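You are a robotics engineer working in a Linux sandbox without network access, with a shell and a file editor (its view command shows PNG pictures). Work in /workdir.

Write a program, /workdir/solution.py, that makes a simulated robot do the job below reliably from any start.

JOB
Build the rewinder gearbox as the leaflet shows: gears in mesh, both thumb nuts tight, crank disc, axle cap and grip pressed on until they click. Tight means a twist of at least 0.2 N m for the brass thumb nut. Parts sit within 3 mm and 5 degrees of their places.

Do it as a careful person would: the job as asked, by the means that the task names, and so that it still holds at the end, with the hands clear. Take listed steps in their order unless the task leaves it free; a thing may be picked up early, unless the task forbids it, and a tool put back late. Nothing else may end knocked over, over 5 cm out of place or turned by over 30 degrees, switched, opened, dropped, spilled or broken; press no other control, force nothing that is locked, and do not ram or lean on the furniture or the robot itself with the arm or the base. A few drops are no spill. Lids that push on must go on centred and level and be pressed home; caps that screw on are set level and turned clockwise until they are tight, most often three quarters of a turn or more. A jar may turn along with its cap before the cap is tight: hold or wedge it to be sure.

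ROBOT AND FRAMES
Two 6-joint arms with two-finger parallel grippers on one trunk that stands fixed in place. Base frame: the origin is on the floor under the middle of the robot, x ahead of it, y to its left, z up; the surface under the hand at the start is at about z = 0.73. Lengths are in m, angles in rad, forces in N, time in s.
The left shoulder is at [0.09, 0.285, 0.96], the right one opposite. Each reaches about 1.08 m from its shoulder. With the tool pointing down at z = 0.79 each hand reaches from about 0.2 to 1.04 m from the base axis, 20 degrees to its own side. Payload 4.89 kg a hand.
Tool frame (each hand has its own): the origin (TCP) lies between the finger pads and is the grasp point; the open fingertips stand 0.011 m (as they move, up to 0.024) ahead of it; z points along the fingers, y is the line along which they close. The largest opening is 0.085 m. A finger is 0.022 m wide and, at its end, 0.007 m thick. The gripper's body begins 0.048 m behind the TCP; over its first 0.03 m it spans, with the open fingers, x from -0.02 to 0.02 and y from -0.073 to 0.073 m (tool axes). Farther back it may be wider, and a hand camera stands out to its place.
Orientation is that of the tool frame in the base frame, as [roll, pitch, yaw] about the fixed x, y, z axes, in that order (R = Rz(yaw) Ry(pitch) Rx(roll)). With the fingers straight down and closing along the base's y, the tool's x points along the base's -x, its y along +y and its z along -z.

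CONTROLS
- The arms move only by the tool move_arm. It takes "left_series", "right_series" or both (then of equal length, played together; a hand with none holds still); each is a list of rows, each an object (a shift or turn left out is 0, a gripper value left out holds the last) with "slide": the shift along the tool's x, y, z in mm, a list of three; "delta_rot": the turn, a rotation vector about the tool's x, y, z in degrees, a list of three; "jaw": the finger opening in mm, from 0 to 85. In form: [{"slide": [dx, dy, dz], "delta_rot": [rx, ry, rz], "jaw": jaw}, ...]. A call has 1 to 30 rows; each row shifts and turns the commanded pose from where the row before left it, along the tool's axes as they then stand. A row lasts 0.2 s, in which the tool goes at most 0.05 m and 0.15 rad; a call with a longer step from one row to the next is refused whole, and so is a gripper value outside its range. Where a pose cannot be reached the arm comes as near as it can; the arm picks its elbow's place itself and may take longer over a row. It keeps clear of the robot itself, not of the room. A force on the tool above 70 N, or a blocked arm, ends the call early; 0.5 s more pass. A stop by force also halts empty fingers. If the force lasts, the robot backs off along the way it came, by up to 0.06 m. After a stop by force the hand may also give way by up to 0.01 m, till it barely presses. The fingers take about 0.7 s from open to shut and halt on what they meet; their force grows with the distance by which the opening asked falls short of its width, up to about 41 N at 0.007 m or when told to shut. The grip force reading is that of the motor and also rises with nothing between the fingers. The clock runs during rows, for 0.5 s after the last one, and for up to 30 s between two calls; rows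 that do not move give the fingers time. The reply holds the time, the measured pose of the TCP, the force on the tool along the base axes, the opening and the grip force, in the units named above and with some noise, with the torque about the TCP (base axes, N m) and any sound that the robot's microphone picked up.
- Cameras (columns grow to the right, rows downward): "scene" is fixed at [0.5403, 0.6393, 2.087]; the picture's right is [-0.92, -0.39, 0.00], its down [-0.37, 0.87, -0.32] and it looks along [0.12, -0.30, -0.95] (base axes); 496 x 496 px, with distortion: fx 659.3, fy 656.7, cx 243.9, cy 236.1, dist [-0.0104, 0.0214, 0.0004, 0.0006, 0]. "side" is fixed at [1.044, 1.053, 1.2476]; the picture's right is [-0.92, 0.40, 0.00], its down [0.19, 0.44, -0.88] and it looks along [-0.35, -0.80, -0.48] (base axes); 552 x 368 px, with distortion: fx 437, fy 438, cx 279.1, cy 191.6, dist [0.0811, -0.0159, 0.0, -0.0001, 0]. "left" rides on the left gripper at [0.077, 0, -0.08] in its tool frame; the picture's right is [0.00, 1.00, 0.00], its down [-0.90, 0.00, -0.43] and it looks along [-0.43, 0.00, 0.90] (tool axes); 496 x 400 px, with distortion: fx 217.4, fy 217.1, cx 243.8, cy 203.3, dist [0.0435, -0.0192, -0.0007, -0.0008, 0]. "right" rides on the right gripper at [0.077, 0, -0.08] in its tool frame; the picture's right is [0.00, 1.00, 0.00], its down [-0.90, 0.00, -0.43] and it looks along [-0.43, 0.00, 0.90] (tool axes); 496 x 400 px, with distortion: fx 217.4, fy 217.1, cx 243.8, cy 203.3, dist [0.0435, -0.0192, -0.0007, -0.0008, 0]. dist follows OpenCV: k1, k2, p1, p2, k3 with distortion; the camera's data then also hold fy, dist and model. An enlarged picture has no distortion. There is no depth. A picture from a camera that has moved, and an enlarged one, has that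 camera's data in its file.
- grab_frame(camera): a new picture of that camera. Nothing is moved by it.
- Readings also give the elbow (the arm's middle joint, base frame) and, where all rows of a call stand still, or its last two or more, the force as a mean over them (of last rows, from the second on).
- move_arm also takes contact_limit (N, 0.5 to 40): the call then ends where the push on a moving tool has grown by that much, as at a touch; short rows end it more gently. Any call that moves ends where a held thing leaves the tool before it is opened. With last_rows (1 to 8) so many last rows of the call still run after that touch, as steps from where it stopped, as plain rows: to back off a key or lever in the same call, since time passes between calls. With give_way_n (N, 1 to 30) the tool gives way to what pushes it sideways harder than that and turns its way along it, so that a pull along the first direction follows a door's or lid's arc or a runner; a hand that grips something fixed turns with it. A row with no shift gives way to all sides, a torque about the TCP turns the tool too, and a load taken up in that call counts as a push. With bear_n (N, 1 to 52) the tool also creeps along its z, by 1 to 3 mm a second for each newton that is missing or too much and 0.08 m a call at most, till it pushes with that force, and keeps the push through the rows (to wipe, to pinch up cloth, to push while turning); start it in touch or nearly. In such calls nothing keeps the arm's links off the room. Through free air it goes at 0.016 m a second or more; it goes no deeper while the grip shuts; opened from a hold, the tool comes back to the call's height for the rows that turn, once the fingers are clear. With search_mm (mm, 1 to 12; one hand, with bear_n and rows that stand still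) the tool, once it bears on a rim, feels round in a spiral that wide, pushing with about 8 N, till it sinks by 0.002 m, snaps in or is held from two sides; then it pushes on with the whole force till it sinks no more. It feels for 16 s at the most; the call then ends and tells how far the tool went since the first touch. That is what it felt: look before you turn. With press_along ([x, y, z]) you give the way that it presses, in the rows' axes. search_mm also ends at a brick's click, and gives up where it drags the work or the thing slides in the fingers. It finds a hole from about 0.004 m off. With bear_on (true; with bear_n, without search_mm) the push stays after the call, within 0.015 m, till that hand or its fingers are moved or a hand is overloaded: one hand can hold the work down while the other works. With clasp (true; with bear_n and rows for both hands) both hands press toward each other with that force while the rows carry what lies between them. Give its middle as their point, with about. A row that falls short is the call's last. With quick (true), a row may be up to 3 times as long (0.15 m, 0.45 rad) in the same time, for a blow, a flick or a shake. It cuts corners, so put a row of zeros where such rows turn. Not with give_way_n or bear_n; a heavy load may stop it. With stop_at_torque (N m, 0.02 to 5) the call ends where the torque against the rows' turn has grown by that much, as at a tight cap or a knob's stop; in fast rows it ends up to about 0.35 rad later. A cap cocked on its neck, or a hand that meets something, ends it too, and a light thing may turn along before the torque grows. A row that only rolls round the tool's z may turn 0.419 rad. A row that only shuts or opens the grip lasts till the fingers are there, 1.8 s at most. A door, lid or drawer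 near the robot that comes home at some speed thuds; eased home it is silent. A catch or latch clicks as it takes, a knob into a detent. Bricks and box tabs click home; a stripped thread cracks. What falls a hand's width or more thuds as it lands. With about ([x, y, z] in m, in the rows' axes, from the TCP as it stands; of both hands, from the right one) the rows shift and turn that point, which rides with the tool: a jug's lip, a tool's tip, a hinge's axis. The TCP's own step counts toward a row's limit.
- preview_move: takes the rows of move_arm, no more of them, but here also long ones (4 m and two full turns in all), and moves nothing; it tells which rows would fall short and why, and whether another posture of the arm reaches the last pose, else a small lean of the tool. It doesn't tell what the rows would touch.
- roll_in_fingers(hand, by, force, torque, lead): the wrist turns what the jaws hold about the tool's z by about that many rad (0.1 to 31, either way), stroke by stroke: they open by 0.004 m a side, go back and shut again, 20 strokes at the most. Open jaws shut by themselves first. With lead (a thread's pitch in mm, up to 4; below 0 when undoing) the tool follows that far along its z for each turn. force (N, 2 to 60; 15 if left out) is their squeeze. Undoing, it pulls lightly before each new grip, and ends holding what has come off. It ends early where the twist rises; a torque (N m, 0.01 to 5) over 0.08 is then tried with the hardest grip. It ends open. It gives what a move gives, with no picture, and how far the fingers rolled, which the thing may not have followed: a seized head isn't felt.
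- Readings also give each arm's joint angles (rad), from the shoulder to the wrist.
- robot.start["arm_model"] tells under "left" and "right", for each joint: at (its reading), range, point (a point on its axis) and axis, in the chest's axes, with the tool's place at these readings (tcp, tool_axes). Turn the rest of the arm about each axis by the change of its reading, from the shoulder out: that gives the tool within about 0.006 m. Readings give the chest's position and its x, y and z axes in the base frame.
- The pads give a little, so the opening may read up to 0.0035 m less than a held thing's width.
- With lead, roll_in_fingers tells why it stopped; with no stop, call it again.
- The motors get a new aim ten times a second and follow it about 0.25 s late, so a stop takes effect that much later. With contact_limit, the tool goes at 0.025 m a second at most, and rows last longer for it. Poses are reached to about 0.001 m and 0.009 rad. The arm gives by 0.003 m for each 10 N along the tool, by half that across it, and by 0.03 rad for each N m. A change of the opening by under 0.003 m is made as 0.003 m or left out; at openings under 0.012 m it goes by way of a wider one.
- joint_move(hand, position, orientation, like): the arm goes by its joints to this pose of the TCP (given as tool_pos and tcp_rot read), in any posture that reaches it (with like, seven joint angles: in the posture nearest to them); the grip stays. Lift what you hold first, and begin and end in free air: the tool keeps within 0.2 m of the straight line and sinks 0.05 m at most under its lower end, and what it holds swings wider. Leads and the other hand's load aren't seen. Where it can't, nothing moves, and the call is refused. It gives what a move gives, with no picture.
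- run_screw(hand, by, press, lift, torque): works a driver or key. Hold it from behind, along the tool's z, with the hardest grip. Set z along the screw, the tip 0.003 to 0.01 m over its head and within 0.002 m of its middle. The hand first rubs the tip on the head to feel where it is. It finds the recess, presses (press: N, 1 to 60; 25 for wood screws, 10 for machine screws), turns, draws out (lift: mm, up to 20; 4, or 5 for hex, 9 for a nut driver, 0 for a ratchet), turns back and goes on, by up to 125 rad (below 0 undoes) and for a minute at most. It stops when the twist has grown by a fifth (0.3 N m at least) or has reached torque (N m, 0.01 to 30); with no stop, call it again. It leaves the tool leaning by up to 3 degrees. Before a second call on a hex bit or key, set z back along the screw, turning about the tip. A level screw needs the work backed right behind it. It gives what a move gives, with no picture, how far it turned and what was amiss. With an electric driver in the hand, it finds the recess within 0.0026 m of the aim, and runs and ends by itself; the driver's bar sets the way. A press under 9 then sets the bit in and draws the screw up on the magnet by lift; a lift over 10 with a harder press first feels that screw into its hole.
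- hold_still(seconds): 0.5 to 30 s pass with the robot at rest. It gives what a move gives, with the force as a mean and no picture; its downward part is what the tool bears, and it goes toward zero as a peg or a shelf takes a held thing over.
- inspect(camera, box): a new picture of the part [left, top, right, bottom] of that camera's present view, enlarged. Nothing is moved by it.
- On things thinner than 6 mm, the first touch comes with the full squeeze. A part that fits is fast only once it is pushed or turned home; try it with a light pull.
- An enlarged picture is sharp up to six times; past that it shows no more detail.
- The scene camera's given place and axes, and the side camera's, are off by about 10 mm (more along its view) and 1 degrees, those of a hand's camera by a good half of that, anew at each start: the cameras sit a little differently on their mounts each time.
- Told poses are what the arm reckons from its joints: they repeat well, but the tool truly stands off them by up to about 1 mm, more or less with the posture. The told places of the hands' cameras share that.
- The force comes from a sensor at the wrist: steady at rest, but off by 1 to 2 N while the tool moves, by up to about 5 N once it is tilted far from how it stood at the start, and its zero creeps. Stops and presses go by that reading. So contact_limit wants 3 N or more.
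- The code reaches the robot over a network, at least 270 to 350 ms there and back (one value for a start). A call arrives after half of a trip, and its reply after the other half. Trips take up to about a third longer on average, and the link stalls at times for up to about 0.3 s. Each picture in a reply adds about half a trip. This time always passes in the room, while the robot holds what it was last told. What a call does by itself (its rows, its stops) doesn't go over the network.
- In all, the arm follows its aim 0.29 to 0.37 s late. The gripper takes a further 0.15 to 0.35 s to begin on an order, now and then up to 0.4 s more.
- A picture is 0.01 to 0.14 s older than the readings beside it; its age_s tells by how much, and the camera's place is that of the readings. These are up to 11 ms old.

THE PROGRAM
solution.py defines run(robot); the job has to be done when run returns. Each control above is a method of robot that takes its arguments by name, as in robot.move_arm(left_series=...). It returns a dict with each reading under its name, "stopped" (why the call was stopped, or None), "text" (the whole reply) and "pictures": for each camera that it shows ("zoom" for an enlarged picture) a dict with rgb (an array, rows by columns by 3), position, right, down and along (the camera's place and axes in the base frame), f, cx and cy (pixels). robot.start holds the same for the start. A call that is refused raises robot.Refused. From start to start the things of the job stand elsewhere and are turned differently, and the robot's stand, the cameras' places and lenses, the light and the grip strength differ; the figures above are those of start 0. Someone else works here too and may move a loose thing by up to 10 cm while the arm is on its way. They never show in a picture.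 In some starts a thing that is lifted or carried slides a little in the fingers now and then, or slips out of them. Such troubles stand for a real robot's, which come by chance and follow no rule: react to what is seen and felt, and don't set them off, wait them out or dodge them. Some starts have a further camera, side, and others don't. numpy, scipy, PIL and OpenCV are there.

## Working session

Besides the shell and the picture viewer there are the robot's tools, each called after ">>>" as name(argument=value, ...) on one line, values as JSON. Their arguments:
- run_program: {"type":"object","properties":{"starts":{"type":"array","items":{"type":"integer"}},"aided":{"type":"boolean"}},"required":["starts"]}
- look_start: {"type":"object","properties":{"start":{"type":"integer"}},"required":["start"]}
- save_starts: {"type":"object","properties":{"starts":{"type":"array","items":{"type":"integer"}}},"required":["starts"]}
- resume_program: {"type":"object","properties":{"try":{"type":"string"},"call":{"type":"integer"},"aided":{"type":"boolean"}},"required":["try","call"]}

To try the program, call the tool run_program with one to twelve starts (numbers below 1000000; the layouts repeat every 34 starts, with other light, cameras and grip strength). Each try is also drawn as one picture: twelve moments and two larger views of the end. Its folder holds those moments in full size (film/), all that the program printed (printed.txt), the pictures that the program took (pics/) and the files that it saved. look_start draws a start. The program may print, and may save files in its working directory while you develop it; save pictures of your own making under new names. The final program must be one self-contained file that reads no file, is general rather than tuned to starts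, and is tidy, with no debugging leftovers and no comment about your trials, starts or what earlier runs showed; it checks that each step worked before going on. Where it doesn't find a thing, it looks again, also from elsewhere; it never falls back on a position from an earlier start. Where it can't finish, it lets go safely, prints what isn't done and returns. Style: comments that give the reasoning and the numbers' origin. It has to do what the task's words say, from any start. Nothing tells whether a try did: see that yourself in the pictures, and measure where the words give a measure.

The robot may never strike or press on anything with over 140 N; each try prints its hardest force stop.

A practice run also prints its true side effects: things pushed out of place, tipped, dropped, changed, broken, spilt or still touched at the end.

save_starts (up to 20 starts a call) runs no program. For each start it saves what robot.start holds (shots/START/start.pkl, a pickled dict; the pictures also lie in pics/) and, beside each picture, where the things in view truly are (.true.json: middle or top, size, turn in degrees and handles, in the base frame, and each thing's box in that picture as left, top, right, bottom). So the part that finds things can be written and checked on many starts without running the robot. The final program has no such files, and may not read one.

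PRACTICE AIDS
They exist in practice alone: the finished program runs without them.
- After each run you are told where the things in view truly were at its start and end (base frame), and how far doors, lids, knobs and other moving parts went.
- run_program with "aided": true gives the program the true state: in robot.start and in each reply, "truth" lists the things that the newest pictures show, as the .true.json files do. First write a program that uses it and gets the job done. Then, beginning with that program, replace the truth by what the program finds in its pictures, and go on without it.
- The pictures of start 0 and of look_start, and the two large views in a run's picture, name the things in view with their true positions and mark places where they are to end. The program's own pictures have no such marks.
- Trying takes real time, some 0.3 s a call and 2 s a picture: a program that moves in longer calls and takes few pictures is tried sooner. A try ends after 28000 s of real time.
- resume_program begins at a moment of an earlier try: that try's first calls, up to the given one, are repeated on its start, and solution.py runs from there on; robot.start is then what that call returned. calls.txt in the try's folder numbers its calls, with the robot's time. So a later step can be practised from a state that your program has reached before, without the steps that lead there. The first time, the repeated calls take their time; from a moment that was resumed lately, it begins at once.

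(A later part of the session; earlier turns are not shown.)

```bash
cd /workdir && cat src/25_kit.py src/30_vision.py
```

```text
# ---------------------------------------------------------------------------
# The kit. Sizes (mm) were measured in enlarged pictures of the hand's camera.
# ---------------------------------------------------------------------------

class Kind(Shape):
    """A sort of part: its shape, how many there are, and where the pads may take it.

    holds: (size between the pads, and the heights between which it has that size).
    A reversible part is the same either way up; a round one has no front.
    """

    def __init__(self, name, tint, holds=(), count=1, reversible=False, round=True, **shape):
        super().__init__(tint, **shape)
        self.name, self.count, self.reversible, self.round = name, count, reversible, round
        self.holds = np.array(holds, float) * MM
        # The lean from which it safely falls back on its foot: 30 degrees short of tipping.
        foot = np.hypot(*self.corners[self.corners[:, 2] < MM, :2].T).max(initial=0)
        self.steadiness = max(np.arctan2(foot, self.height / 2) - 30 * DEG, 0)
        self.skin = np.vstack([self.corners, self.creases(6 * MM, False)[0]])


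def gear(tint, hub=(), pinion=True):
    """A wheel of 24 teeth under a pinion of 10, and on some a hub (radius, top)."""
    holds = [(51.4, 0.8, 7.3)] + ([(2 * r, 17, top) for r, top in hub] or [(20.5, 8, 15.5)])
    return Kind(f'{tint} gear', tint, holds, teeth=(24, 21.35, 25.7, 0.85, 7.2),
                drums=[(0, 0, 21.35, 0, 7.9), (0, 0, 7.3, 7.9, 17)] + [(0, 0, r, 17, top) for r, top in hub],
                rings=[(0, 0, 2.68, z) for z in (0, hub[0][1] if hub else 17)],
                bulk=[(0, 0, 10, 8, 15.5)] * pinion)


def tube(name, tint, radius, height, bore, count=1):
    return Kind(name, tint, [(2 * radius, 0, height)], count, reversible=True,
                drums=[(0, 0, radius, 0, height)], rings=[(0, 0, bore, 0), (0, 0, bore, height)])


def knob(name, tint, seam, shoulder):
    """A tube that a dome of 3 mm closes at the top. A seam shows where the bore ends."""
    return Kind(name, tint, [(13, 0, shoulder)], drums=[(0, 0, 6.5, 0, shoulder)],
                rings=[(0, 0, 2.7, 0), (0, 0, 6.5, seam)],
                bulk=[(0, 0, 5, shoulder, shoulder + 1.5), (0, 0, 3, shoulder, shoulder + 3)])


PINS = (-51.75, -17.25, 17.25, 51.75)     # along the base, from the red dot to the blue one
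PIN_TIPS = (55, 55, 55, 70)
STUDS = (-103.75, 103.75)
STUD_TIP = 62
CRANK = 17.5                              # the crank pin's distance from the disc's middle
DOT_TINTS = ('red', 'yellow', 'green', 'blue')

BASE = Kind('base', 'grey', [(70, 2, 8)], round=False, boxes=[(0, 0, 118, 35, 3, 8)],
            drums=[(x, 0, 6.9, 8, 9) for x in PINS] + [(x, 0, 3, 8, STUD_TIP - 1.3) for x in STUDS]
            + [(x, 0, 2.5, 9, tip - 1) for x, tip in zip(PINS, PIN_TIPS)],
            rings=[(x, -30, 3.3, 8) for x in PINS], bulk=[(x, 0, 3, 0, 3) for x in STUDS])
BRIDGE = Kind('bridge', 'grey', [(28, 0, 6)], round=False, boxes=[(0, 0, 116, 14, 0, 6)],
              rings=[(x, 0, 3.25, 6) for x in STUDS] + [(x, 0, 2.7, 6) for x in PINS[:3]]
              + [(PINS[3], 0, 7.7, 6), (68.8, 0, 3.3, 6)])
RED, YELLOW, GREEN = gear('red', [(5.9, 36)]), gear('yellow', [(5.9, 27)]), gear('green')
BLUE = gear('blue', [(5.5, 27)], pinion=False)
SHORT, MEDIUM, TALL = (tube(f'{size} spacer', 'white', 7, height, 2.65)
                       for size, height in (('short', 9), ('medium', 18), ('tall', 27)))
PILLAR = tube('pillar', 'black', 8, 38, 3.27, count=2)
NUT = Kind('thumb nut', 'brass', [(24.5, 3.5, 12.6)], count=2, drums=[(0, 0, 12.25, 3.5, 12.7)],
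           rings=[(0, 0, 3.25, 13), (0, 0, 3.25, 0)], bulk=[(0, 0, 6, 0, 3.5)])
DISC = Kind('crank disc', 'orange', [(48, 0, 9)], round=False,
            drums=[(0, 0, 24, 0, 9), (CRANK, 0, 2.9, 9, 27.3)], rings=[(0, 0, 5.65, z) for z in (0, 9)])
CAP = knob('axle cap', 'red', 6.9, 10)
GRIP = knob('grip', 'purple', 19.6, 24)
# Large parts come first, so that a small one is not looked for on top of them.
# From afar the three spacers all look like the medium one.
LOOSE_KINDS = (BRIDGE, RED, YELLOW, GREEN, BLUE, DISC, NUT, PILLAR, GRIP, CAP, MEDIUM)

# The work place: a board 12 mm thick, the leaflet that leans away behind it, and the two
# rests that hold the bridge 9 mm over the board. The leaflet's frame is in the board's.
BOARD = Kind('board', 'tan', round=False, boxes=[(0, 0, 350, 150, 0, 12)])
LEAFLET = Kind('leaflet', 'white', boxes=[(0, 0, 215, 3, 0, 305)])
LEAFLET_FOOT = Pose((0, 0.172, 0), turn(-EX * 30 * DEG))
RESTS = Kind('bridge rests', 'grey', boxes=[(x, 0, 5, 21, -9, 0) for x in (-59, 59)])
TABLE_HEIGHT = 0.73


# ---------------------------------------------------------------------------
# Vision: pictures, a coarse search by templates and a fine fit to edges
# ---------------------------------------------------------------------------

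# Hue (degrees), its tolerance, and the saturation range over which a pixel
# begins to count. Yellow and brass share the board's hue, so they need more
# saturation; the cutting mat is a bluer green (hue 150) than the gear.
HUES = {'red': (358, 11, 0.25, 0.45), 'orange': (19, 9, 0.40, 0.60), 'yellow': (47, 13, 0.50, 0.70),
        'brass': (40, 13, 0.48, 0.68), 'green': (122, 17, 0.15, 0.35), 'blue': (222, 16, 0.30, 0.50),
        'purple': (266, 20, 0.22, 0.42), 'tan': (42, 22, 0.08, 0.2)}


def ramp(x, low, high):
    return np.clip((x - low) / (high - low), 0, 1)


def likeness(rgb, tint):
    """How much each pixel looks like this material, from 0 to 1."""
    hue, saturation, value = cv2.split(cv2.cvtColor(rgb / np.float32(255), cv2.COLOR_RGB2HSV))
    if tint == 'white':
        return ramp(rgb[..., 2] / np.float32(255), 0.3, 0.9) * ramp(saturation, 0.3, 0.08)
    if tint == 'black':
        return ramp(value, 0.42, 0.2) * ramp(saturation * value, 0.16, 0.08)
    if tint == 'grey':
        return ramp(saturation, 0.22, 0.12) * ramp(value, 0.72, 0.6) * ramp(value, 0.12, 0.22)
    centre, width, low, high = HUES[tint]
    off = np.abs((hue - centre + 180) % 360 - 180)
    return ramp(off, 1.4 * width, 0.8 * width) * ramp(saturation, low, high) * ramp(value, 0.05, 0.12)


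class View:
    """A picture without distortion and its pinhole camera (x right, y down, z along)."""

    def __init__(self, rgb, camera, f, centre, told=None, screens=()):
        self.rgb = rgb
        self.camera = camera
        self.f = f
        self.centre = np.array(centre, float)
        self.told = told                 # the camera's pose before its mount error is taken out
        self.screens = list(screens)     # (shape, pose) of known things that may hide the subject
        self.known = np.ones(rgb.shape[:2], np.uint8)
        self._smooth = None

    def project(self, points):
        seen = self.camera.local(points)
        return self.centre + self.f * seen[..., :2] / np.maximum(seen[..., 2:], 1e-3)

    def on_plane(self, pixels, z):
        """Where the rays through these pixels meet the height z."""
        flat = (np.asarray(pixels, float) - self.centre) / self.f
        ray = np.concatenate([flat, np.ones_like(flat[..., :1])], axis=-1) @ self.camera.R.T
        return self.camera.p + ray * (z - self.camera.p[2]) / ray[..., 2:]

    def covers(self, pixels, border=0):
        size = np.array(self.rgb.shape[1::-1]) - 1
        return ((pixels >= border) & (pixels <= size - border)).all(axis=-1)

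    def matrix(self):
        lens = np.array([[self.f, 0, self.centre[0]], [0, self.f, self.centre[1]], [0, 0, 1]])
        return lens @ self.camera.R.T

    def smooth(self):
        if self._smooth is None:
            self._smooth = cv2.GaussianBlur(self.rgb.astype(np.float32), (0, 0), 0.8)
        return self._smooth

    def hidden(self, points):
        result = np.zeros(len(points), bool)
        for shape, pose in self.screens:
            result |= shape.hides(pose.local(points), pose.local(self.camera.p), 0.3 * MM)
        return result


def from_above(views, middle, half, grain, heading=0.0):
    """Pictures taken from one spot, redrawn for a camera there that looks straight down.

    A level thing then keeps its shape wherever it lies. The result spans
    middle +- half (x along heading), with grain metres to a pixel.
    """
    camera = Pose(views[0].camera.p, turn(UP * heading) @ np.diag([1.0, -1, -1]))
    size = np.ceil(2 * np.broadcast_to(half, 2) / grain).astype(int)
    result = View(np.zeros((size[1], size[0], 3), np.uint8), camera,
                  (camera.p[2] - middle[2]) / grain, (0, 0), screens=views[0].screens)
    result.centre = (size - 1) / 2 - result.project(middle)
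    result.known[:] = 0
    for view in views:
        shrink = grain * view.f / np.linalg.norm(middle - camera.p)
        source = cv2.GaussianBlur(view.rgb, (0, 0), max(0.3, 0.4 * shrink))
        warp = result.matrix() @ np.linalg.inv(view.matrix())
        inside = cv2.warpPerspective(255 * view.known, warp, tuple(size)) == 255
        drawn = cv2.warpPerspective(source, warp, tuple(size), borderMode=cv2.BORDER_REPLICATE)
        use = inside | (result.known == 0)
        result.rgb[use] = drawn[use]
        result.known[inside] = 1
    return result


def evidence(view, tint, grain):
    """Three maps for templates: edge direction (doubled angle, two maps) and the material."""
    image = np.log(cv2.GaussianBlur(view.rgb.astype(np.float32), (0, 0), 0.6) + 25)
    gx, gy = (cv2.Sobel(image, cv2.CV_32F, *order) / 8 for order in ((1, 0), (0, 1)))
    xx, yy, xy = (gx * gx).mean(axis=2), (gy * gy).mean(axis=2), (gx * gy).mean(axis=2)
    # Faint and strong edges count alike once they stand above the picture's grain.
    scale = cv2.erode(view.known, np.ones((5, 5))) / (xx + yy + 0.035 ** 2)
    like = likeness(view.rgb, tint).astype(np.float32)
    contrast = (like - cv2.GaussianBlur(like, (0, 0), 3 * MM / grain)) * view.known
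    maps = [cv2.GaussianBlur(m * scale, (0, 0), 0.8) for m in (xx - yy, 2 * xy)]
    return cv2.merge([*maps, contrast * np.float32(grain / MM)])


def outline(view, shape, pose, step, with_teeth=True):
    """The shape's visible edge points, their pixels and the edges' normals in the picture."""
    points, tangents = shape.edges(pose.local(view.camera.p), step, with_teeth)
    pixels = view.project(pose(points))
    along = view.project(pose(points + 0.1 * MM * tangents)) - pixels
    length = np.linalg.norm(along, axis=1) / (0.1 * MM * view.f / np.linalg.norm(pose.p - view.camera.p))
    keep = (length > 0.25) & ~view.hidden(pose(points))
    along = unit(along[keep])
    return points[keep], pixels[keep], np.c_[-along[:, 1], along[:, 0]], np.minimum(length[keep], 1.0)


def silhouette(view, shape, pose, size, corner=(0, 0)):
    mask = np.zeros(size, np.uint8)
    for hull in shape.hulls:
        pixels = np.round((view.project(pose(hull)) - corner) * 8).astype(np.int32)
        cv2.fillConvexPoly(mask, cv2.convexHull(pixels), 1, shift=3)
    return mask


def template_scores(view, maps, shape, pose, grain):
    """Score of the posed shape for each pixel to which its middle could be shifted."""
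    middle = view.project(pose(shape.middle))
    reach = int(np.abs(view.project(pose(shape.corners)) - middle).max()) + 3
    size = 2 * reach + 1
    step = max(1.2 * MM, 2 * grain)
    _, pixels, normals, lengths = outline(view, shape, pose, step, with_teeth=False)
    template = np.zeros((size, size, 3), np.float32)
    template[..., 2] = 2 * silhouette(view, shape, pose, (size, size), middle - reach)
    column, row = np.clip(np.round(pixels - middle + reach).astype(int), 0, size - 1).T
    weight = lengths * step / grain
    template[row, column, 0] = weight * (normals[:, 0] ** 2 - normals[:, 1] ** 2)
    template[row, column, 1] = weight * 2 * normals[:, 0] * normals[:, 1]
    scores = sum(cv2.filter2D(m, -1, t, borderType=cv2.BORDER_CONSTANT)
                 for m, t in zip(cv2.split(maps), cv2.split(template)))
    # An edge that the template has and the picture lacks counts against it.
    return (scores - 0.25 * weight.sum()) * grain / MM


def search(views, shape, rotations, middle, span, floor, keep=1):
    """Poses at which the shape may stand, best first.

    Its middle lies within span of middle sideways, and its lowest point between the two heights of floor.
    """
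    grain = np.clip(shape.extent / 28, 0.4 * MM, 2 * MM)
    flats = [from_above([v], middle, span + np.ptp(floor) + 1.5 * shape.extent, grain) for v in views]
    maps = [evidence(flat, shape.tint, grain) for flat in flats]
    rises = [-((shape.corners - shape.middle) @ R[2]).min() for R in rotations]
    steps = np.arange(-(span // (1.5 * grain)), span // (1.5 * grain) + 1) * 1.5 * grain
    heights = np.arange(floor[0] + min(rises), floor[1] + max(rises) + 2 * grain, 1.5 * grain)
    grid = np.stack(np.meshgrid(heights, middle[1] + steps, middle[0] + steps, indexing='ij')[::-1], axis=-1)
    cells = [np.clip(np.round(flat.project(grid)).astype(int), 0, flat.rgb.shape[0] - 1) for flat in flats]
    found = []
    for R, rise in zip(rotations, rises):
        pose = Pose(middle - R @ shape.middle, R)
        layers = slice(*np.searchsorted(heights, (floor[0] + rise - grain, floor[1] + rise + grain)))
        total = sum(template_scores(flat, m, shape, pose, grain)[cell[layers, ..., 1], cell[layers, ..., 0]]
                    for flat, m, cell in zip(flats, maps, cells))
        found.append((total.max(), pose.shifted(grid[layers].reshape(-1, 3)[total.argmax()] - middle)))
    return [pose for _, pose in sorted(found, key=lambda f: -f[0])[:keep]]


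def scan(view, shape, rotations, middle, half, heading=0.0, keep=4):
    """The best (score, pose) pairs of the shape in one view, with its middle at the height of middle."""
    grain = np.clip(np.sqrt(shape.extent * MM) / 5, 0.7 * MM, 4 * MM)
    flat = from_above([view], middle, np.add(half, 1.3 * shape.extent), grain, heading)
    maps = evidence(flat, shape.tint, grain)
    scores = np.array([template_scores(flat, maps, shape, Pose(middle - R @ shape.middle, R), grain)
                       for R in rotations])
    best = scores.max(axis=0)
    rows, columns = np.nonzero((best == cv2.dilate(best, np.ones((9, 9)))) & (best > 0))
    places = flat.on_plane(np.c_[columns, rows], middle[2])
    inside = (np.abs((places - middle) @ turn(UP * heading))[:, :2] <= half).all(axis=1)
    found = []
    for k in np.argsort(np.where(inside, -best[rows, columns], np.inf))[:min(keep, inside.sum())]:
        R = rotations[scores[:, rows[k], columns[k]].argmax()]
        found.append((best[rows[k], columns[k]], Pose(places[k] - R @ shape.middle, R)))
    return found


def edge_matches(view, shape, pose, reach, step):
    """For each model edge point, the nearest clear edge of the picture within reach (m).

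    Returns model points, matched pixels, normals, and weights (0 where there is none).
    """
    points, pixels, normals, lengths = outline(view, shape, pose, step)
    radius = max(2.5, reach * view.f / np.linalg.norm(pose(shape.middle) - view.camera.p))
    keep = view.covers(pixels, radius + 4)
    points, pixels, normals, lengths = points[keep], pixels[keep], normals[keep], lengths[keep]
    if not len(points):
        return points, pixels, normals, lengths, lengths
    offsets = np.arange(-np.ceil(radius) - 2, np.ceil(radius) + 2.5)
    along = np.c_[normals[:, 1], -normals[:, 0]]
    strips = []
    for side in (-1.5, 0, 1.5):
        at = (pixels + side * along)[:, None] + offsets[None, :, None] * normals[:, None]
        strips.append(cv2.remap(view.smooth(), at.astype(np.float32), None, cv2.INTER_LINEAR))
    profile = np.mean(strips, axis=0)
    across = np.linalg.norm(profile[:, 2:] - profile[:, :-2], axis=2) / 2
    lengthwise = np.linalg.norm(strips[2] - strips[0], axis=2)[:, 1:-1] / 3
    before, here, after = across[:, :-2], across[:, 1:-1], across[:, 2:]
    # A peak must be sharp, above the noise, and of an edge that runs the model's way.
    noise = 2.0 + 0.012 * np.linalg.norm(profile[:, 2:-2], axis=2)
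    clear = here ** 2 / (here ** 2 + noise ** 2) * ramp(lengthwise[:, 1:-1] / (here + 1e-3), 0.8, 0.4)
    clear *= (here > before) & (here >= after)
    offsets = offsets[2:-2]
    merit = clear * (here + 1e-3) ** 0.2 * np.exp(-0.5 * (offsets / (0.7 * radius)) ** 2)
    pick = np.arange(len(points)), merit.argmax(axis=1)
    bend = np.minimum(before[pick] - 2 * here[pick] + after[pick], -1e-6)
    shift = offsets[pick[1]] + np.clip(0.5 * (before[pick] - after[pick]) / bend, -0.5, 0.5)
    return points, pixels + shift[:, None] * normals, normals, clear[pick] * lengths, lengths


def misfit(view, pose, points, pixels, normals):
    """Distances (m, at the part) of the projected model points from their matched edges."""
    world = pose(points)
    return ((view.project(world) - pixels) * normals).sum(axis=1) * view.camera.local(world)[:, 2] / view.f


class Fit:
    """A pose with the share and the length (mm) of the model's edges that the pictures confirm."""

    def __init__(self, pose, share, length, colour):
        self.pose, self.share, self.length, self.colour = pose, share, length, colour
        self.score = length * (1 - 0.35 / max(share, 0.01))


def refine(views, shape, pose, reaches=(2.0, 1.2, 0.7, 0.4, 0.3), stiffness=None, step=None):
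    """Fit the pose to the edges in all views, with a window (mm) that narrows each round.

    stiffness (6 x 6, for a shift of the middle and a turn about it, world axes)
    holds the pose to where it began, in units of one edge point.
    """
    step = step or max(0.8 * MM, shape.extent / 40)
    stiffness = np.zeros((6, 6)) if stiffness is None else stiffness
    scale = np.r_[np.ones(3), np.full(3, shape.extent)]
    moved = np.zeros(6)
    for reach in np.array(reaches) * MM:
        matches = [edge_matches(view, shape, pose, reach, step) for view in views]
        for _ in range(3):
            middle = pose(shape.middle)
            normal, pull = np.diag(0.02 * scale ** 2) + stiffness, -stiffness @ moved
            for view, (points, pixels, normals, weights, _) in zip(views, matches):
                error = misfit(view, pose, points, pixels, normals)
                flat = (pixels - view.centre) / view.f
                slope = np.c_[normals, -(normals * flat).sum(axis=1)] @ view.camera.R.T
                jacobian = np.c_[slope, np.cross(pose(points) - middle, slope)]
                weights = weights / (1 + (error / (0.5 * reach)) ** 2) ** 2
                normal += jacobian.T @ (jacobian * weights[:, None])
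                pull -= jacobian.T @ (error * weights)
            change = np.linalg.solve(normal, pull)
            moved += change
            pose = pose.turned(turn(change[3:]), middle).shifted(change[:3])
    return judge(views, shape, pose, step)


def judge(views, shape, pose, step):
    confirmed, expected, colours = 0.0, 1e-9, []
    for view in views:
        points, pixels, normals, weights, lengths = edge_matches(view, shape, pose, 0.5 * MM, step)
        pixel = np.linalg.norm(pose.p - view.camera.p) / view.f
        error = misfit(view, pose, points, pixels, normals) / max(0.25 * MM, 0.8 * pixel)
        confirmed += (weights * np.exp(-0.5 * error ** 2)).sum()
        expected += lengths.sum()
        inside = silhouette(view, shape, pose, view.rgb.shape[:2])
        for screen in view.screens:
            if np.linalg.norm(screen[1].p - view.camera.p) < np.linalg.norm(pose.p - view.camera.p):
                inside &= 1 - silhouette(view, *screen, inside.shape)
        colours.append(view.rgb[::3, ::3][inside[::3, ::3] > 0])
    colours = np.vstack(colours)
    colour = float(likeness(colours[None], shape.tint).mean()) if len(colours) else 0.0
    return Fit(pose, confirmed / expected, confirmed * step / MM, colour)
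```

```bash
cd /workdir && cat src/35_finding.py src/40_arm.py
```

```text
# ---------------------------------------------------------------------------
# Finding things in pictures
# ---------------------------------------------------------------------------

HALF_TURN = turn(UP * np.pi)
PLUS_MINUS = np.array([-1, 1])


def spins(step, end=360):
    """Rotations about the upright, step degrees apart."""
    return [turn(UP * a * DEG) for a in np.arange(0, end, step)]


def tilts(step, low, high):
    """Rotations that spread a part's axis evenly between two angles (degrees) from the upright."""
    return [turn(level(a) * tilt * DEG) for tilt in np.arange(low, high + 1, step)
            for a in np.linspace(0, 2 * np.pi, max(1, round(360 * np.sin(tilt * DEG) / step)), endpoint=False)]


def stiff(shift, tilt, axes=np.eye(3)):
    """Stiffness for refine from how far (mm, degrees) the pose may be off along and about these axes.

    The edges of one picture share much of their error, so each counts as 0.5 mm off.
    """
    weights = (0.5 * MM / np.r_[np.multiply(shift, MM), np.multiply(tilt, DEG)]) ** 2
    frame = np.kron(np.eye(2), axes)
    return frame @ np.diag(weights) @ frame.T


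ON_THE_LEVEL = stiff((50, 50, 0.01), (0.01, 0.01, 50))


def best(fits):
    return max(fits, key=lambda fit: fit.score)


def dot_likeness(views, pose, dots):
    """How well the pictures show these (tint, place in mm) dots of a thing at pose."""
    total = 0.0
    for view, (tint, place) in itertools.product(views, dots):
        pixels = view.project(pose(circle(*place[:2], 1.5, place[2], 8)[0] * MM))
        if view.covers(pixels).all():
            column, row = np.round(pixels).astype(int).T
            total += likeness(view.rgb[row, column][None], tint).mean()
    return total


def right_way_round(views, kind, pose):
    """The base and the bridge have the same outline when turned end for end; their dots tell."""
    dots = [(tint, (x, -30, 8)) for tint, x in zip(DOT_TINTS, PINS)] if kind is BASE else [
        ('blue', (68.8, 0, 6)), ('black', (PINS[3], 4.5, 6)), ('black', (PINS[3], -4.5, 6))]
    return max((pose, pose @ Pose(R=HALF_TURN)), key=lambda p: dot_likeness(views, p, dots))


def find_board(whole, tiles):
    """The board in the scene camera's frame, with its y toward the leaflet, away from the arm."""
    middle = whole.on_plane(whole.centre, TABLE_HEIGHT)
    guesses = scan(whole, BOARD, spins(2, 180), middle, (0.3, 0.3), keep=2)
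    if not guesses:
        return None
    fit = best(refine([whole], BOARD, pose, (16, 10, 6, 4), stiff((30, 30, 5), (0.3, 0.3, 9)))
               for _, pose in guesses)
    pose = refine(tiles, BOARD, fit.pose, (6, 4, 2.5, 1.5, 1), stiff((30, 30, 10), (0.7, 0.7, 9))).pose
    if pose.R[:, 1] @ (pose.p - SHOULDER) < 0:
        pose = pose @ Pose(R=HALF_TURN)
    return pose if fit.share > 0.3 else None


def find_long(view, kind, board, lift):
    """The base or the bridge, lying level at lift over the board's top."""
    middle = board((0, 0, BOARD.height + lift + kind.height / 2))
    guesses = scan(view, kind, spins(2, 180 if kind is BRIDGE else 360), middle, (0.35, 0.2),
                   bearing(board.R[:, 0]), keep=3)
    fits = []
    for _, pose in guesses:
        pose = refine([view], kind, pose, (6, 4, 2.5, 1.5), ON_THE_LEVEL).pose
        fits.append(refine([view], kind, right_way_round([view], kind, pose), (1.5, 1), ON_THE_LEVEL))
    return sorted(fits, key=lambda fit: -fit.score)


def resting_ways(kind):
    """The orientations to scan for. Flat parts look much the same when they lean."""
    if kind is DISC:
        return spins(60)
    if kind.teeth:
        return [np.eye(3)]
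    if kind is NUT:
        return [np.eye(3)] + tilts(45, 55, 55)
    return [np.eye(3)] + [R @ turn(EY * np.pi / 2) for R in spins(20, 180)]


def sightings(view, kind, board, patches):
    """(score, pose) of the likely places of a small part, in patches (middle, half) of the board's frame."""
    found = []
    for middle, half in patches:
        for _, group in itertools.groupby(resting_ways(kind), lambda R: round(R[2, 2], 2)):
            group = list(group)
            rise = -((kind.corners - kind.middle) @ group[0][2]).min()
            for score, pose in scan(view, kind, group, board(np.r_[middle, BOARD.height + rise]), half,
                                    bearing(board.R[:, 0])):
                # Beside the board it stands lower, and so farther along the ray.
                ray = pose(kind.middle) - view.camera.p
                if (np.abs(board.local(pose(kind.middle))[:2]) > BOARD.boxes[0, 2:4]).any():
                    pose = pose.shifted(ray * BOARD.height / -ray[2])
                found.append((score, pose))
    return sorted(found, key=lambda f: -f[0])


@functools.lru_cache(maxsize=None)
def all_ways(kind):
    """Orientations close enough together that one of them is near any that the part may have."""
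    if kind is BRIDGE:
        return spins(3, 180)
    if kind is DISC:
        return [R @ S for R in tilts(20, 0, 60) + tilts(20, 160, 180) for S in spins(45)]
    return tilts(15, 0, 90 if kind.reversible else 180)


def lowest(kind, pose):
    return pose(kind.corners)[:, 2].min()


def flipped(kind, pose):
    """The part turned over, with its widest stretch where it was."""
    return pose.turned(turn(pose.R[:, 0] * np.pi), pose(UP * kind.holds[0, 1:].mean()))


def phases(kind, pose):
    """A gear's teeth are 15 degrees apart; the fine fit finds them from a third of that."""
    return [pose @ Pose(R=turn(UP * a * DEG)) for a in ((0, 5, 10) if kind.teeth else (0,))]


def settle(views, kind, pose):
    """The fine fit from a coarse pose. The wide parts need a finer search first."""
    if kind.teeth or kind is DISC:
        turns = [turn(UP * a * DEG) for a in ((0,) if kind.teeth else (-15, 0, 15))]
        nearby = [R @ pose.R @ S for R in tilts(5, 0, 10) for S in turns]
        pose = search(views, kind, nearby, pose(kind.middle), 5 * MM, lowest(kind, pose) + PLUS_MINUS * 6 * MM)[0]
    return best(refine(views, kind, start) for start in phases(kind, pose))


def squared_up(views, kind, pose):
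    """A part within 4 degrees of upright, or of upside down, stands on a flat face."""
    if kind.reversible and pose.axis[2] < 0:
        pose = flipped(kind, pose)
    if abs(pose.axis[2]) > np.cos(4 * DEG):
        pose = pose.turned(swing(pose.axis, UP * np.sign(pose.axis[2])), pose(kind.middle))
    return refine(views, kind, pose, (0.7, 0.4, 0.3), stiff((9, 9, 9), (0.01, 0.01, 9)))


def identify(views, kinds, middle, span, floor, possible):
    """(kind, fit) of the part that best explains the views near middle. possible(kind, pose) sifts the fits."""
    found = []
    for kind in kinds:
        poses = search(views, kind, all_ways(kind), middle, span, floor, keep=4)
        if not kind.reversible and kind is not BRIDGE:
            poses += [flipped(kind, pose) for pose in poses[:2]]
        found += [(kind, settle(views, kind, pose)) for pose in poses]
    kind, fit = max(found, key=lambda f: (possible(f[0], f[1].pose), f[1].score))
    return kind, squared_up(views, kind, right_way_round(views, kind, fit.pose) if kind is BRIDGE else fit.pose)


def fit_mount(looks, mount, base):
    """The hand camera's error on its mount, and the base's pose, that explain all looks at the base.

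    A look is a view and its edge matches. Turning the hand about its own axis tells the mount's
    shift across that axis, leaning it tells the shift along it, and shifting it tells the mount's turn.
    """
    def posed(x):
        return Pose(x[:3], turn(x[3:6])), Pose(base.p + x[6:9], turn(x[9:]) @ base.R)

    def errors(x):
        mount, base = posed(x)
        found = [x[:3] / (0.01 / MM), x[3:6] / (0.02 / MM)]
        for view, (points, pixels, normals, weights, _) in looks:
            view.camera = view.told @ mount
            found.append(misfit(view, base, points, pixels, normals) * weights)
        return np.concatenate(found) / MM

    x = np.r_[mount.p, turn_vector(mount.R), np.zeros(6)]
    x = least_squares(errors, x, x_scale=0.01, max_nfev=6).x
    x = least_squares(errors, x, x_scale=0.01, loss='soft_l1', f_scale=0.2, max_nfev=12).x
    return (*posed(x), float(np.median(np.abs(errors(x)))) * MM)


# ---------------------------------------------------------------------------
# The arm: its reach, the room that the hand takes, and its moves
# ---------------------------------------------------------------------------

class Trouble(Exception):
    """A move or a look did not work out; the caller looks again and makes a new try."""


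SHOULDER = np.array([0.06, 0.42, 0.96])   # the left arm's first axis (arm_model), at chest height
DOWNWARD = np.diag([-1.0, 1, -1])         # fingers down, the hand's camera toward the base's -x
# The hand's camera as the robot tells it, in the tool's frame, and its lens.
HAND_CAMERA = Pose(np.array([76.8, 0, -79.55]) * MM, turn(-EY * 25.5 * DEG) @ turn(UP * np.pi / 2))
OPEN = 85 * MM


def pointing(heading, tilt=(0, 0, 0)):
    """Tool axes: pointing down with the camera opposite to heading, then tilted (rotation vector)."""
    return turn(tilt) @ turn(UP * heading) @ DOWNWARD


def tilt_and_heading(R):
    tilt = swing(-UP, R[:, 2])
    return turn_vector(tilt), bearing(-(tilt.T @ R)[:, 0])


class Posture:
    """The left arm's wrist for a tool pose. The three link lengths are those of arm_model."""

    def __init__(self, tool):
        self.wrist = tool.p - 0.242 * tool.axis
        out = self.wrist - SHOULDER
        self.azimuth = bearing(out) + np.arcsin(min(0.134 / np.hypot(*out[:2]), 1))
        across = level(self.azimuth + np.pi / 2)
        link = unit(np.cross(tool.axis, across))
        self.bend = self.wrist - 0.1 * link
        self.forearm = self.bend + 0.134 * across
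        self.stretch = np.linalg.norm(self.forearm - SHOULDER)
        self.roll = np.arctan2(np.cross(link, tool.R[:, 0]) @ tool.axis, -tool.R[:, 0] @ link)
        self.inward = -tool.axis @ level(self.azimuth)

    def possible(self, spare=0.0):
        """The straight arm is 0.817 m long; the last joint turns 3.05 rad either way."""
        return (0.24 + spare < self.stretch < 0.812 - spare and abs(self.roll) < 2.9 - 20 * spare
                and self.inward < 0.6)


def blend(start, end, step, turn_step):
    """Poses after start up to end, on a straight line, turning the way the wrist allows."""
    (tilt0, heading0), (tilt1, heading1) = tilt_and_heading(start.R), tilt_and_heading(end.R)
    a, b = Posture(start), Posture(end)
    allowed = b.roll - a.roll + b.azimuth - a.azimuth
    sweep = allowed + wrap(heading1 - heading0 - allowed)
    count = max(np.linalg.norm(end.p - start.p) / step, (abs(sweep) + np.linalg.norm(tilt1 - tilt0)) / turn_step)
    return [Pose(start.p + s * (end.p - start.p), pointing(heading0 + s * sweep, tilt0 + s * (tilt1 - tilt0)))
            for s in np.linspace(0, 1, int(count) + 2)[1:]]


def fingertip(opening):
    """How far the tips stand ahead of the TCP: they swing on links 57 mm long."""
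    return np.sqrt((57.15 * MM) ** 2 - (opening / 2 - 5.3 * MM) ** 2) - 32.4 * MM


@functools.lru_cache(maxsize=None)
def hand_shape(opening_mm):
    """Body, pads, their backs and the knuckles, in the tool's frame."""
    gap, tip = opening_mm / 2, fingertip(opening_mm * MM) / MM
    boxes = [(0, 0, 21, 73, -80, -48), (0, 0, 38, 42, -150, -80), (-45, 0, 13, 14, -122, -81)]
    for side in (-1, 1):
        boxes += [(0, side * (gap + 3.6), 11, 3.6, tip - 37.5, tip),
                  (0, side * (gap + 10), 8, 3.5, tip - 45, tip - 5),
                  (0, side * (gap + 16), 20, 16, -48, tip - 36)]
    return Shape('black', boxes=boxes)


@functools.lru_cache(maxsize=None)
def hand_balls(opening_mm):
    """Centres and radii of balls that cover the hand: fine on the fingers, coarse farther back."""
    centres, radii = [], []
    camera_and_bracket = np.array([(86, 0, 19, 16, -116, -77), (52, 0, 18, 12, -125, -95)]) * MM
    for x, y, a, b, z0, z1 in [*hand_shape(opening_mm).boxes, *camera_and_bracket]:
        step = 3.7 * MM if a < 12 * MM else 9 * MM if z1 > -0.079 else 16 * MM
        low, high = np.array([x - a, y - b, z0]), np.array([x + a, y + b, z1])
        axes = [np.linspace(p, q, int(np.ceil((q - p) / step)) + 1) for p, q in zip(low, high)]
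        grid = np.array(np.meshgrid(*axes)).reshape(3, -1).T
        skin = grid[(np.isclose(grid, low) | np.isclose(grid, high)).any(axis=1)]
        centres.append(skin)
        radii.append(np.full(len(skin), 0.0 if a < 12 * MM else 0.4 * step))
    return np.vstack(centres), np.concatenate(radii)


def arm_balls(tool, opening):
    """Balls (base frame) that cover the hand, the wrist and the end of the forearm."""
    centres, radii = hand_balls(round(opening / MM))
    at = Posture(tool)
    joints = [tool.p - 0.16 * tool.axis, at.wrist, at.bend, at.forearm, 0.7 * at.forearm + 0.3 * SHOULDER]
    links = np.vstack([np.linspace(a, b, 5) for a, b in zip(joints, joints[1:])])
    return np.vstack([tool(centres), links]), np.concatenate([radii, np.full(len(links), 0.062)])


class Arm:
    """Moves by poses. The controls take steps from the commanded pose, so that is kept as aim."""

    def __init__(self, robot, side):
        self.robot, self.side = robot, side
        self.read(robot.start)
        self.aim = self.pose

    def read(self, reply):
        turned = Rotation.from_euler('xyz', reply[f'{self.side}_tcp_rot']).as_matrix()
        self.pose = Pose(reply[f'{self.side}_tool_pos'], turned)
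        self.force = np.array(reply[f'{self.side}_wrist_force'])
        self.moment = np.array(reply[f'{self.side}_moment'])
        self.opening = reply[f'{self.side}_width']
        self.stopped, self.text = reply['stopped'], reply['text']

    def play(self, path, jaw=None, **options):
        """One row for each pose. Returns whether all of them ran."""
        for first in range(0, len(path), 30):
            rows = []
            for pose in path[first:first + 30]:
                rows.append({'slide': (self.aim.local(pose.p) / MM).tolist(),
                             'delta_rot': (turn_vector(self.aim.R.T @ pose.R) / DEG).tolist()})
                self.aim = pose
            if jaw is not None:
                rows[0]['jaw'] = float(np.clip(jaw / MM, 0, 85))
            self.read(self.robot.move_arm(**{f'{self.side}_series': rows}, **options))
            if self.stopped or 'bear_n' in options:
                self.aim = self.pose
            if self.stopped:
                return False
        return True

    def move(self, *goals, jaw=None, step=0.04):
        """Through free air, by way of each goal. A row may be 0.05 m and 0.15 rad long."""
        path = []
        for goal in goals:
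            # The arm lags its aim; a row at rest keeps it from cutting the corner.
            path += blend(path[-1] if path else self.aim, goal, step, 0.135) + [goal]
        if not self.play(path, jaw):
            raise Trouble(self.stopped)
        # At rest in free air the readings lie within 1 mm of the aim. What is
        # beyond that is an error of the kept aim; below it, it is mostly noise.
        off, askew = self.pose.p - self.aim.p, turn_vector(self.pose.R @ self.aim.R.T)
        far = np.linalg.norm(off) > 1.2 * MM or np.linalg.norm(askew) > 0.008
        share = 1.0 if far else 0.3
        self.aim = Pose(self.aim.p + share * off, turn(share * askew) @ self.aim.R)
        return not far

    def go(self, *goals, **how):
        """Like move, but makes sure that the last goal is reached."""
        if not (self.move(*goals, **how) or self.move(goals[-1], **how) or self.move(goals[-1], **how)):
            raise Trouble('the arm does not get there')

    def feel(self, shift, limit, step=3 * MM):
        """Go straight by shift, or till the push has grown by limit. Returns the way left to go."""
        start, length = self.aim, np.linalg.norm(shift)
        path = [start.shifted(s * shift) for s in np.linspace(0, 1, int(length / step) + 2)[1:]]
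        if self.play(path, contact_limit=limit):
            return 0.0
        if 'as much as was asked' not in self.stopped:
            raise Trouble(self.stopped)
        # After a touch the commanded pose stays on the line, as far along as the tool got.
        gone = (self.pose.p - start.p) @ unit(shift)
        self.aim = start.shifted(gone * unit(shift))
        return max(length - gone, 0.01 * MM)

    def set_jaw(self, opening):
        self.play([self.aim], jaw=opening)
```

```bash
cd /workdir && cat src/50_bench.py src/60_eye.py
```

```text
# ---------------------------------------------------------------------------
# The bench: where everything is, and how much room that leaves the hand
# ---------------------------------------------------------------------------

class Thing:
    """A part at a pose. It is sure once it has been seen from close by."""

    def __init__(self, kind, pose, sure=True):
        self.kind, self.pose, self.sure = kind, pose, sure
        self.views = []           # the close views in which it was seen

    @property
    def middle(self):
        return self.pose(self.kind.middle)

    @property
    def margin(self):
        """The room to leave: close views are good to 0.5 mm, the scene camera's to about 6 mm."""
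        return (1.2 if self.sure else 12 if self.kind is LEAFLET else 6) * MM

    @property
    def tilt(self):
        return angle_between(self.pose.axis, UP)


class Bench:
    def __init__(self, board, base):
        self.board, self.base = Thing(BOARD, board), Thing(BASE, base)
        self.rests = []
        self.loose = []
        self.mounted = []

    @property
    def table(self):
        return self.board.pose.p[2]

    @property
    def top(self):
        return self.table + BOARD.height

    def things(self):
        leaflet = Thing(LEAFLET, self.board.pose @ LEAFLET_FOOT, sure=False)
        return [self.board, leaflet, self.base, *self.rests, *self.mounted, *self.loose]

    def near(self, point, distance):
        return [t for t in self.things() if t.kind.distance(t.pose.local(point)) < distance]

    def base_is_at(self, pose):
        change = pose @ self.base.pose.inverse()
        for thing in [self.base, *self.mounted]:
            thing.pose = change @ thing.pose

    def gaps(self, centres, radii=0.0, skip=(), floor=True, enough=20 * MM):
        """The room that each ball has beyond the things' margins, up to enough."""
        radii = np.broadcast_to(radii, centres.shape[:-1])
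        gaps = np.full(radii.shape, enough)
        if floor:
            gaps = np.minimum(gaps, centres[..., 2] - radii - self.table - self.board.margin)
        for thing in self.things():
            if thing in skip or (thing is self.board and not floor):
                continue
            local = thing.pose.local(centres)
            reach = (radii + enough + thing.margin)[..., None]
            near = ((local > thing.kind.low - reach) & (local < thing.kind.high + reach)).all(axis=-1)
            if near.any():
                gaps[near] = np.minimum(gaps[near], thing.kind.distance(local[near]) - radii[near] - thing.margin)
        return gaps

    def room(self, tool, opening, **how):
        return self.gaps(*arm_balls(tool, opening), **how).min()

    def free_spots(self, skip=()):
        """Places on the board, the best first: roomy, near the base, and in reach from straight above."""
        x, y = np.meshgrid(np.arange(-310, 311, 20), np.arange(-115, 86, 20))
        spots = self.board.pose(np.c_[x.ravel() * MM, y.ravel() * MM, np.full(x.size, BOARD.height)])
        out = np.linalg.norm((spots - SHOULDER)[:, :2], axis=1)
        spots = spots[(out > 0.42) & (out < 0.86)]
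        room = self.gaps(spots + UP * 8 * MM, skip=skip, floor=False, enough=70 * MM)
        worth = room - 0.05 * np.linalg.norm(spots - self.base.middle, axis=1)
        return spots[np.argsort(-worth)]


# ---------------------------------------------------------------------------
# Planning: how to take a part, and where to set it down
# ---------------------------------------------------------------------------

BACK_OFF = 40 * MM                    # the last stretch to a part runs along the fingers
LEANS = (-56 * DEG, 36 * DEG)         # beyond these the hand's body, or its camera, meets the table


def backed(tool, distance):
    return tool.shifted(-distance * tool.axis)


def leaning(heading, lean):
    """Tool axes, turned about the closing line; a positive lean lowers the hand's camera."""
    return pointing(heading) @ turn(-EY * lean)


def finger_ends(opening, width):
    """Points on the fingers' ends at this opening, as far ahead as they get on closing to width."""
    gap, tip = opening / 2, fingertip(width)
    ends = [(x * MM, side * (gap + y * MM), tip) for x in (-11, -4, 4, 11) for y in (0, 7) for side in (-1, 1)]
    ends += [(x * MM, side * (gap + y * MM), tip - 8 * MM) for x in (-11, 11) for y in (0, 7) for side in (-1, 1)]
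    backs = [(x * MM, side * (gap + 13.5 * MM), tip - 5 * MM) for x in (-8, 8) for side in (-1, 1)]
    return np.array(ends + backs)


class Grasp:
    """A tool pose on a part. lean is the tool's lean for setting the part down again."""

    def __init__(self, tool, width, opening, lean, cost):
        self.tool, self.width, self.opening, self.lean, self.cost = tool, width, opening, lean, cost


def centred(kind, held):
    """A part's pose in the tool's frame once the pads have shut on it: midway between them, and flat to them."""
    if abs(held.axis[1]) < 0.3:
        held = held.turned(swing(held.axis, held.axis * (1, 0, 1)), held(kind.middle))
    return held.shifted(-EY * held(kind.middle)[1])


def grasp_turns(bench, thing, straight):
    """(tool axes, width between the pads, heights of the hold) for all ways to take a part from above."""
    kind, axis = thing.kind, thing.pose.axis
    if kind.tint == 'grey':
        first = thing.pose.R[:, 1]
    else:
        first = unit(np.cross(axis, bench.board.pose.R[:, 0] if abs(axis[2]) > 0.99 else UP))
    ways = [(turn(axis * spin * DEG) @ first, -axis, hold[0], hold[1:])
            for spin in range(0, 360, 180 if kind.tint == 'grey' else 15) for hold in kind.holds]
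    if not straight and abs(axis[2]) < 0.4 and kind.height > kind.radius:
        # A tube that lies along the board's edge leaves room for a finger only at its ends.
        ways += [(side * level(bearing(axis) + skew), -UP,
                  kind.height * np.cos(skew) + 2 * kind.radius * abs(np.sin(skew)),
                  kind.height / 2 + np.array([-3, 3]) * MM * np.cos(skew) ** 2)
                 for side in (-1, 1) for skew in np.arange(-42, 43, 7) * DEG]
    leans = [0] if straight else np.arange(-180, 180, 7.5) * DEG
    for (closing, along, width, band), lean in itertools.product(ways, leans):
        z = along * np.cos(lean) + np.cross(closing, along) * np.sin(lean)
        if z[2] <= -np.cos(LEANS[0]) and abs(closing[2]) < 0.55:
            yield np.c_[np.cross(closing, z), closing, z], width, band


def landing(thing, axis):
    """For a part whose axis lies so in the tool: (tool lean, longest fall, cost) to set it down.

    The hand can turn a part by about 90 degrees between taking it and setting it down. So
    one that lies is stood up in one go, and one that is upside down is first laid on its side.
    """
    if abs(axis[1]) > 0.7:
        return 0.0, 5 * MM, 70
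    if thing.kind.reversible and axis[2] > 0:
        axis = -axis
    wanted = np.arctan2(-axis[0], -axis[2])
    lean = np.clip(wanted, *LEANS)
    if abs(wanted - lean) <= thing.kind.steadiness + 2 * DEG:
        return lean, MM + thing.kind.steadiness / DEG * MM / 4, abs(wanted - lean) / (4 * DEG)
    wanted -= np.sign(wanted) * np.pi / 2
    lean = np.clip(wanted, *LEANS)
    return lean, 6 * MM, (30 if thing.tilt > 110 * DEG else 60) + abs(wanted - lean) / DEG


def grasps(bench, thing, straight, play):
    """Grasps that the fingertips have room for when they stand play wider than the part, the best first.

    A straight grasp is along the part's axis.
    """
    kind = thing.kind
    aside, depth = (a.ravel() * MM for a in np.meshgrid([0] if straight else np.arange(-9, 10, 1.5),
                                                        np.arange(-12, 14, 0.5 if straight else 1)))
    found = []
    for R, width, band in grasp_turns(bench, thing, straight):
        anchor, tip = thing.pose(UP * band.mean()), fingertip(width)
        places = np.c_[aside, 0 * aside, tip - depth]        # of the anchor, in the tool's frame
        tool = Pose(anchor - R @ (0, 0, tip), R)
        if not (Posture(tool).possible(0.003) and Posture(backed(tool, BACK_OFF)).possible(0.003)):
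            continue
        # The hold is the length of the line of touch that lies well within the pads (22 mm wide).
        touch = places[:, None] + (thing.pose(np.outer(np.linspace(*band, 9), UP)) - anchor) @ R
        inside = np.minimum(11 * MM - np.abs(touch[..., 0]), tip - touch[..., 2])
        hold = ramp(inside, 0, 4 * MM).mean(axis=1) * np.ptp(band)
        lean, longest, cost = (0.0, np.inf, 0.0) if straight else landing(thing, thing.pose.axis @ R)
        opening = min(width + play, OPEN)
        ends = finger_ends(opening, width)
        up = leaning(0, lean)[2]
        fall = ((thing.pose(kind.corners) - anchor) @ R @ up).min() + places @ up - (ends @ up).min() + MM
        fall = np.maximum(fall, 0) * (not straight)
        costs = cost + (fall - 0.8 * np.minimum(hold, 14 * MM) + 0.15 * np.abs(aside) + 0.03 * depth) / MM
        able = np.nonzero((hold > 2.2 * MM) & (fall <= longest))[0]
        able = able[bench.gaps(anchor + (ends - places[able, None]) @ R.T, enough=0.0).min(axis=1) >= 0]
        if len(able):
            k = able[costs[able].argmin()]
            tool = Pose(anchor - R @ places[k], R)
            effort = (angle_between(tool.axis, -UP) + abs(lean)) / (12 * DEG) + 0.3 * Posture(tool).roll ** 2
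            found.append(Grasp(tool, width, opening, lean, costs[k] + effort))
    return sorted(found, key=lambda grasp: grasp.cost)


def approach_room(bench, thing, grasp):
    """The room beside other things on the way in, or less than 0 where the hand would touch anything."""
    stations = [backed(grasp.tool, d * MM) for d in (0, 8, 16, 28, 40)]
    if bench.room(grasp.tool, grasp.width, skip=[thing]) < -0.2 * MM:
        return -1
    if any(bench.room(tool, grasp.opening) < -0.2 * MM for tool in stations):
        return -1
    return min(bench.room(tool, grasp.opening, skip=[thing], floor=False) for tool in stations[:3])


def plan_grasp(bench, thing, straight, onward, whim):
    """The best grasp, or None. onward(grasp) is the cost of what follows it, or None if that can't be done.

    whim() adds a little chance, so that a grasp that has failed is not simply repeated.
    """
    for play in (12 * MM, 5 * MM):
        good = []
        for grasp in grasps(bench, thing, straight, play):
            if len(good) >= 12 or (good and grasp.cost > good[0][1].cost + 12):
                break
            room = approach_room(bench, thing, grasp)
            further = onward(grasp) if room >= 0 else None
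            if further is not None:
                good.append((grasp.cost + further + 0.6 * max(8 - room / MM, 0) + whim(), grasp))
        if good:
            return min(good, key=lambda g: g[0])[1]
    return None


def can_stand_up(bench, kind, pose, skip):
    """Whether the hand could come in leaning from the top end of a part that lay so."""
    for side in (1, -1) if kind.reversible else (1,):
        tool = backed(Pose(pose(kind.middle), leaning(bearing(-side * pose.axis), LEANS[1])), 32 * MM)
        if Posture(tool).possible(0.02) and bench.room(tool, 40 * MM, skip=skip, floor=False) > 8 * MM:
            return True
    return False


def plan_set_down(bench, kind, held, width, lean, skip=()):
    """A tool pose at which the held part, or else a fingertip, just meets a free place on the board."""
    opening = min(width + 12 * MM, OPEN)
    for spot in bench.free_spots(skip)[:80:2]:
        outward = Posture(Pose(spot, DOWNWARD)).azimuth
        for turned in np.array([90, -90, 60, -60, 120, -120, 30, -30, 0, 150, -150]) * DEG:
            R = leaning(outward + (turned if abs(lean) > 10 * DEG else turned - np.pi / 2), lean)
            lowest = min((held(kind.corners) @ R[2]).min(), (finger_ends(opening, width) @ R[2]).min() - MM)
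            tool = Pose(spot - R @ held(kind.middle) * (1, 1, 0) - UP * lowest, R)
            stations = [tool, backed(tool, BACK_OFF), tool.shifted(UP * BACK_OFF)]
            if (all(Posture(s).possible(0.01) for s in stations) and bench.room(tool, opening, skip=skip) > -MM
                    and all(bench.room(s, opening, skip=skip, floor=False) > 8 * MM for s in stations)
                    and (abs(R[2] @ held.axis) > 0.7 or can_stand_up(bench, kind, tool @ held, skip))):
                return tool
    return None


class Seat:
    """Where a part belongs: on the pin at x along the base, with its foot and that pin's tip at these heights."""

    def __init__(self, kind, x, foot, tip):
        self.kind = kind
        self.place = Pose(np.array([x, 0, foot]) * MM)
        self.rise = (tip - foot) * MM
        # The bridge's wide hole passes over the tallest pin; it is the studs that it has to find.
        self.entry = (STUD_TIP - foot) * MM if kind is BRIDGE else self.rise
        self.carrier = None       # the part that bears the pin, if that is not the base

    def pose(self, bench):
        return (self.carrier or bench.base).pose @ self.place


def plan_seating(bench, seat, held, width):
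    """(cost, the part's pose in its seat, the height at which to let go) for the best turn of the hand."""
    pose, opening, options = seat.pose(bench), min(width + 8 * MM, OPEN), []
    held = Pose(held.p, swing(held.axis, -UP) @ held.R)
    start = bearing(bench.base.pose.R[:, 1]) - bearing((pose.R @ held.R.T)[:, 1])
    for spin in start + np.arange(0, 360, 15) * DEG if seat.kind.round else [0.0]:
        turned = pose.turned(turn(UP * spin), pose.p)
        tool = turned @ held.inverse()
        if not all(Posture(tool.shifted(UP * z)).possible(0.004) for z in (0, seat.rise + 25 * MM)):
            continue
        # The camera sees most of the base when the fingers close across it.
        across = abs(tool.R[:, 1] @ bench.base.pose.R[:, 1])
        options.append((8 * (1 - across) + 0.3 * Posture(tool).roll ** 2, turned, tool))
    found = None
    for cost, turned, tool in sorted(options, key=lambda o: o[0]):
        # Where the fingers have no room to go all the way, the part is let go once it is 12 mm on its pin.
        for lift in np.arange(0, max(seat.rise - 12 * MM, MM), 2 * MM):
            if found and cost + 0.3 * lift / MM >= found[0]:
                break
            if all(bench.room(tool.shifted(UP * lift), w) >= 0 for w in (width, opening)):
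                found = (cost + 0.3 * lift / MM, turned, lift)
    return found


# ---------------------------------------------------------------------------
# The hand's camera
# ---------------------------------------------------------------------------

def view_of(picture):
    left, _, right = np.linalg.svd(np.c_[picture['right'], picture['down'], picture['along']])
    told = Pose(picture['position'], left @ right)
    return View(picture['rgb'], told, picture['f'], (picture['cx'], picture['cy']), told)


def tool_of(view):
    """The tool's pose when the view was taken. It is steadier than the tool's own readings."""
    return view.told @ HAND_CAMERA.inverse()


class Eye:
    # Places for a part in the tool's frame: clear of the fingers, and some 45 degrees apart.
    STANDS = np.array([(-45, 0, 75), (85, 75, 75), (85, -75, 75), (20, 0, 65),
                       (-50, 0, 125), (85, 95, 125), (85, -95, 125), (60, 0, 125)]) * MM

    def __init__(self, robot, arm):
        self.robot, self.arm = robot, arm
        self.lens = view_of(robot.start['pictures']['left'])
        self.lens.camera = Pose()
        self.mount = Pose()

    def camera(self, tool):
        return tool @ HAND_CAMERA @ self.mount

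    def pixels(self, tool, points):
        return self.lens.project(self.camera(tool).local(points))

    def zoom(self, points, margin, screens=()):
        """An enlarged picture of the points and a margin around them."""
        around = (np.reshape(points, (-1, 1, 3)) + margin * np.vstack([np.eye(3), -np.eye(3)])).reshape(-1, 3)
        full = np.array(self.lens.rgb.shape[1::-1], float)
        pixels = np.clip(self.pixels(self.arm.aim, around), 0, full)
        size = full * np.clip((np.ptp(pixels, axis=0) / full).max(), 1 / 6, 1)     # sharp up to six times
        corner = np.clip((pixels.min(axis=0) + pixels.max(axis=0) - size) / 2, 0, full - size)
        view = view_of(self.robot.inspect(camera='left', box=np.r_[corner, corner + size].tolist())['pictures']['zoom'])
        view.camera = view.told @ self.mount
        view.screens = [(hand_shape(round(self.arm.opening / MM)), tool_of(view))]
        view.screens += [(thing.kind, thing.pose) for thing in screens]
        return view

    def viewpoint(self, bench, thing, earlier):
        """A free tool pose with a clear view of the thing, from another side than the earlier rays."""
        point, here, options = thing.middle, self.arm.aim, []
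        outward = level(bearing(point - SHOULDER) + np.pi / 2)
        for lean, heading, stand in itertools.product((0, 0.3, 0.6, 0.85), np.arange(8) * np.pi / 4, self.STANDS):
            R = pointing(tilt_and_heading(here.R)[1] + heading, -outward * lean)
            tool = Pose(point - R @ stand, R)
            at = Posture(tool)
            if at.possible(0.01):
                ray = self.camera(tool).p - point
                fresh = min([angle_between(ray, other) for other in earlier] + [45 * DEG])
                cost = (5 * np.linalg.norm(tool.p - here.p) + abs(at.roll - Posture(here).roll) + 2 * lean
                        + 25 * np.linalg.norm(ray) + 6 * max(angle_between(ray, UP) - 45 * DEG, 0) - 8 * fresh)
                options.append((cost, tool))
        others = [t for t in bench.near(point, 0.12) if t is not thing]
        samples = point + np.vstack([circle(0, 0, min(thing.kind.extent, 0.03), z, 8)[0] for z in (0, 0.01)])
        found = None
        for cost, tool in sorted(options, key=lambda o: o[0]):
            if found and cost > found[0]:
                break
            eye = self.camera(tool).p
            screens = [(t.kind, t.pose) for t in others] + [(hand_shape(round(self.arm.opening / MM)), tool)]
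            hidden = np.any([shape.hides(pose.local(samples), pose.local(eye), 0) for shape, pose in screens], axis=0)
            cost += 8 * (hidden | ~self.lens.covers(self.pixels(tool, samples), 20)).mean()
            if (not found or cost < found[0]) and bench.room(tool, self.arm.opening) > 15 * MM:
                found = (cost, tool)
        if not found:
            raise Trouble(f'no place to look at the {thing.kind.name} from')
        return found[1]
```

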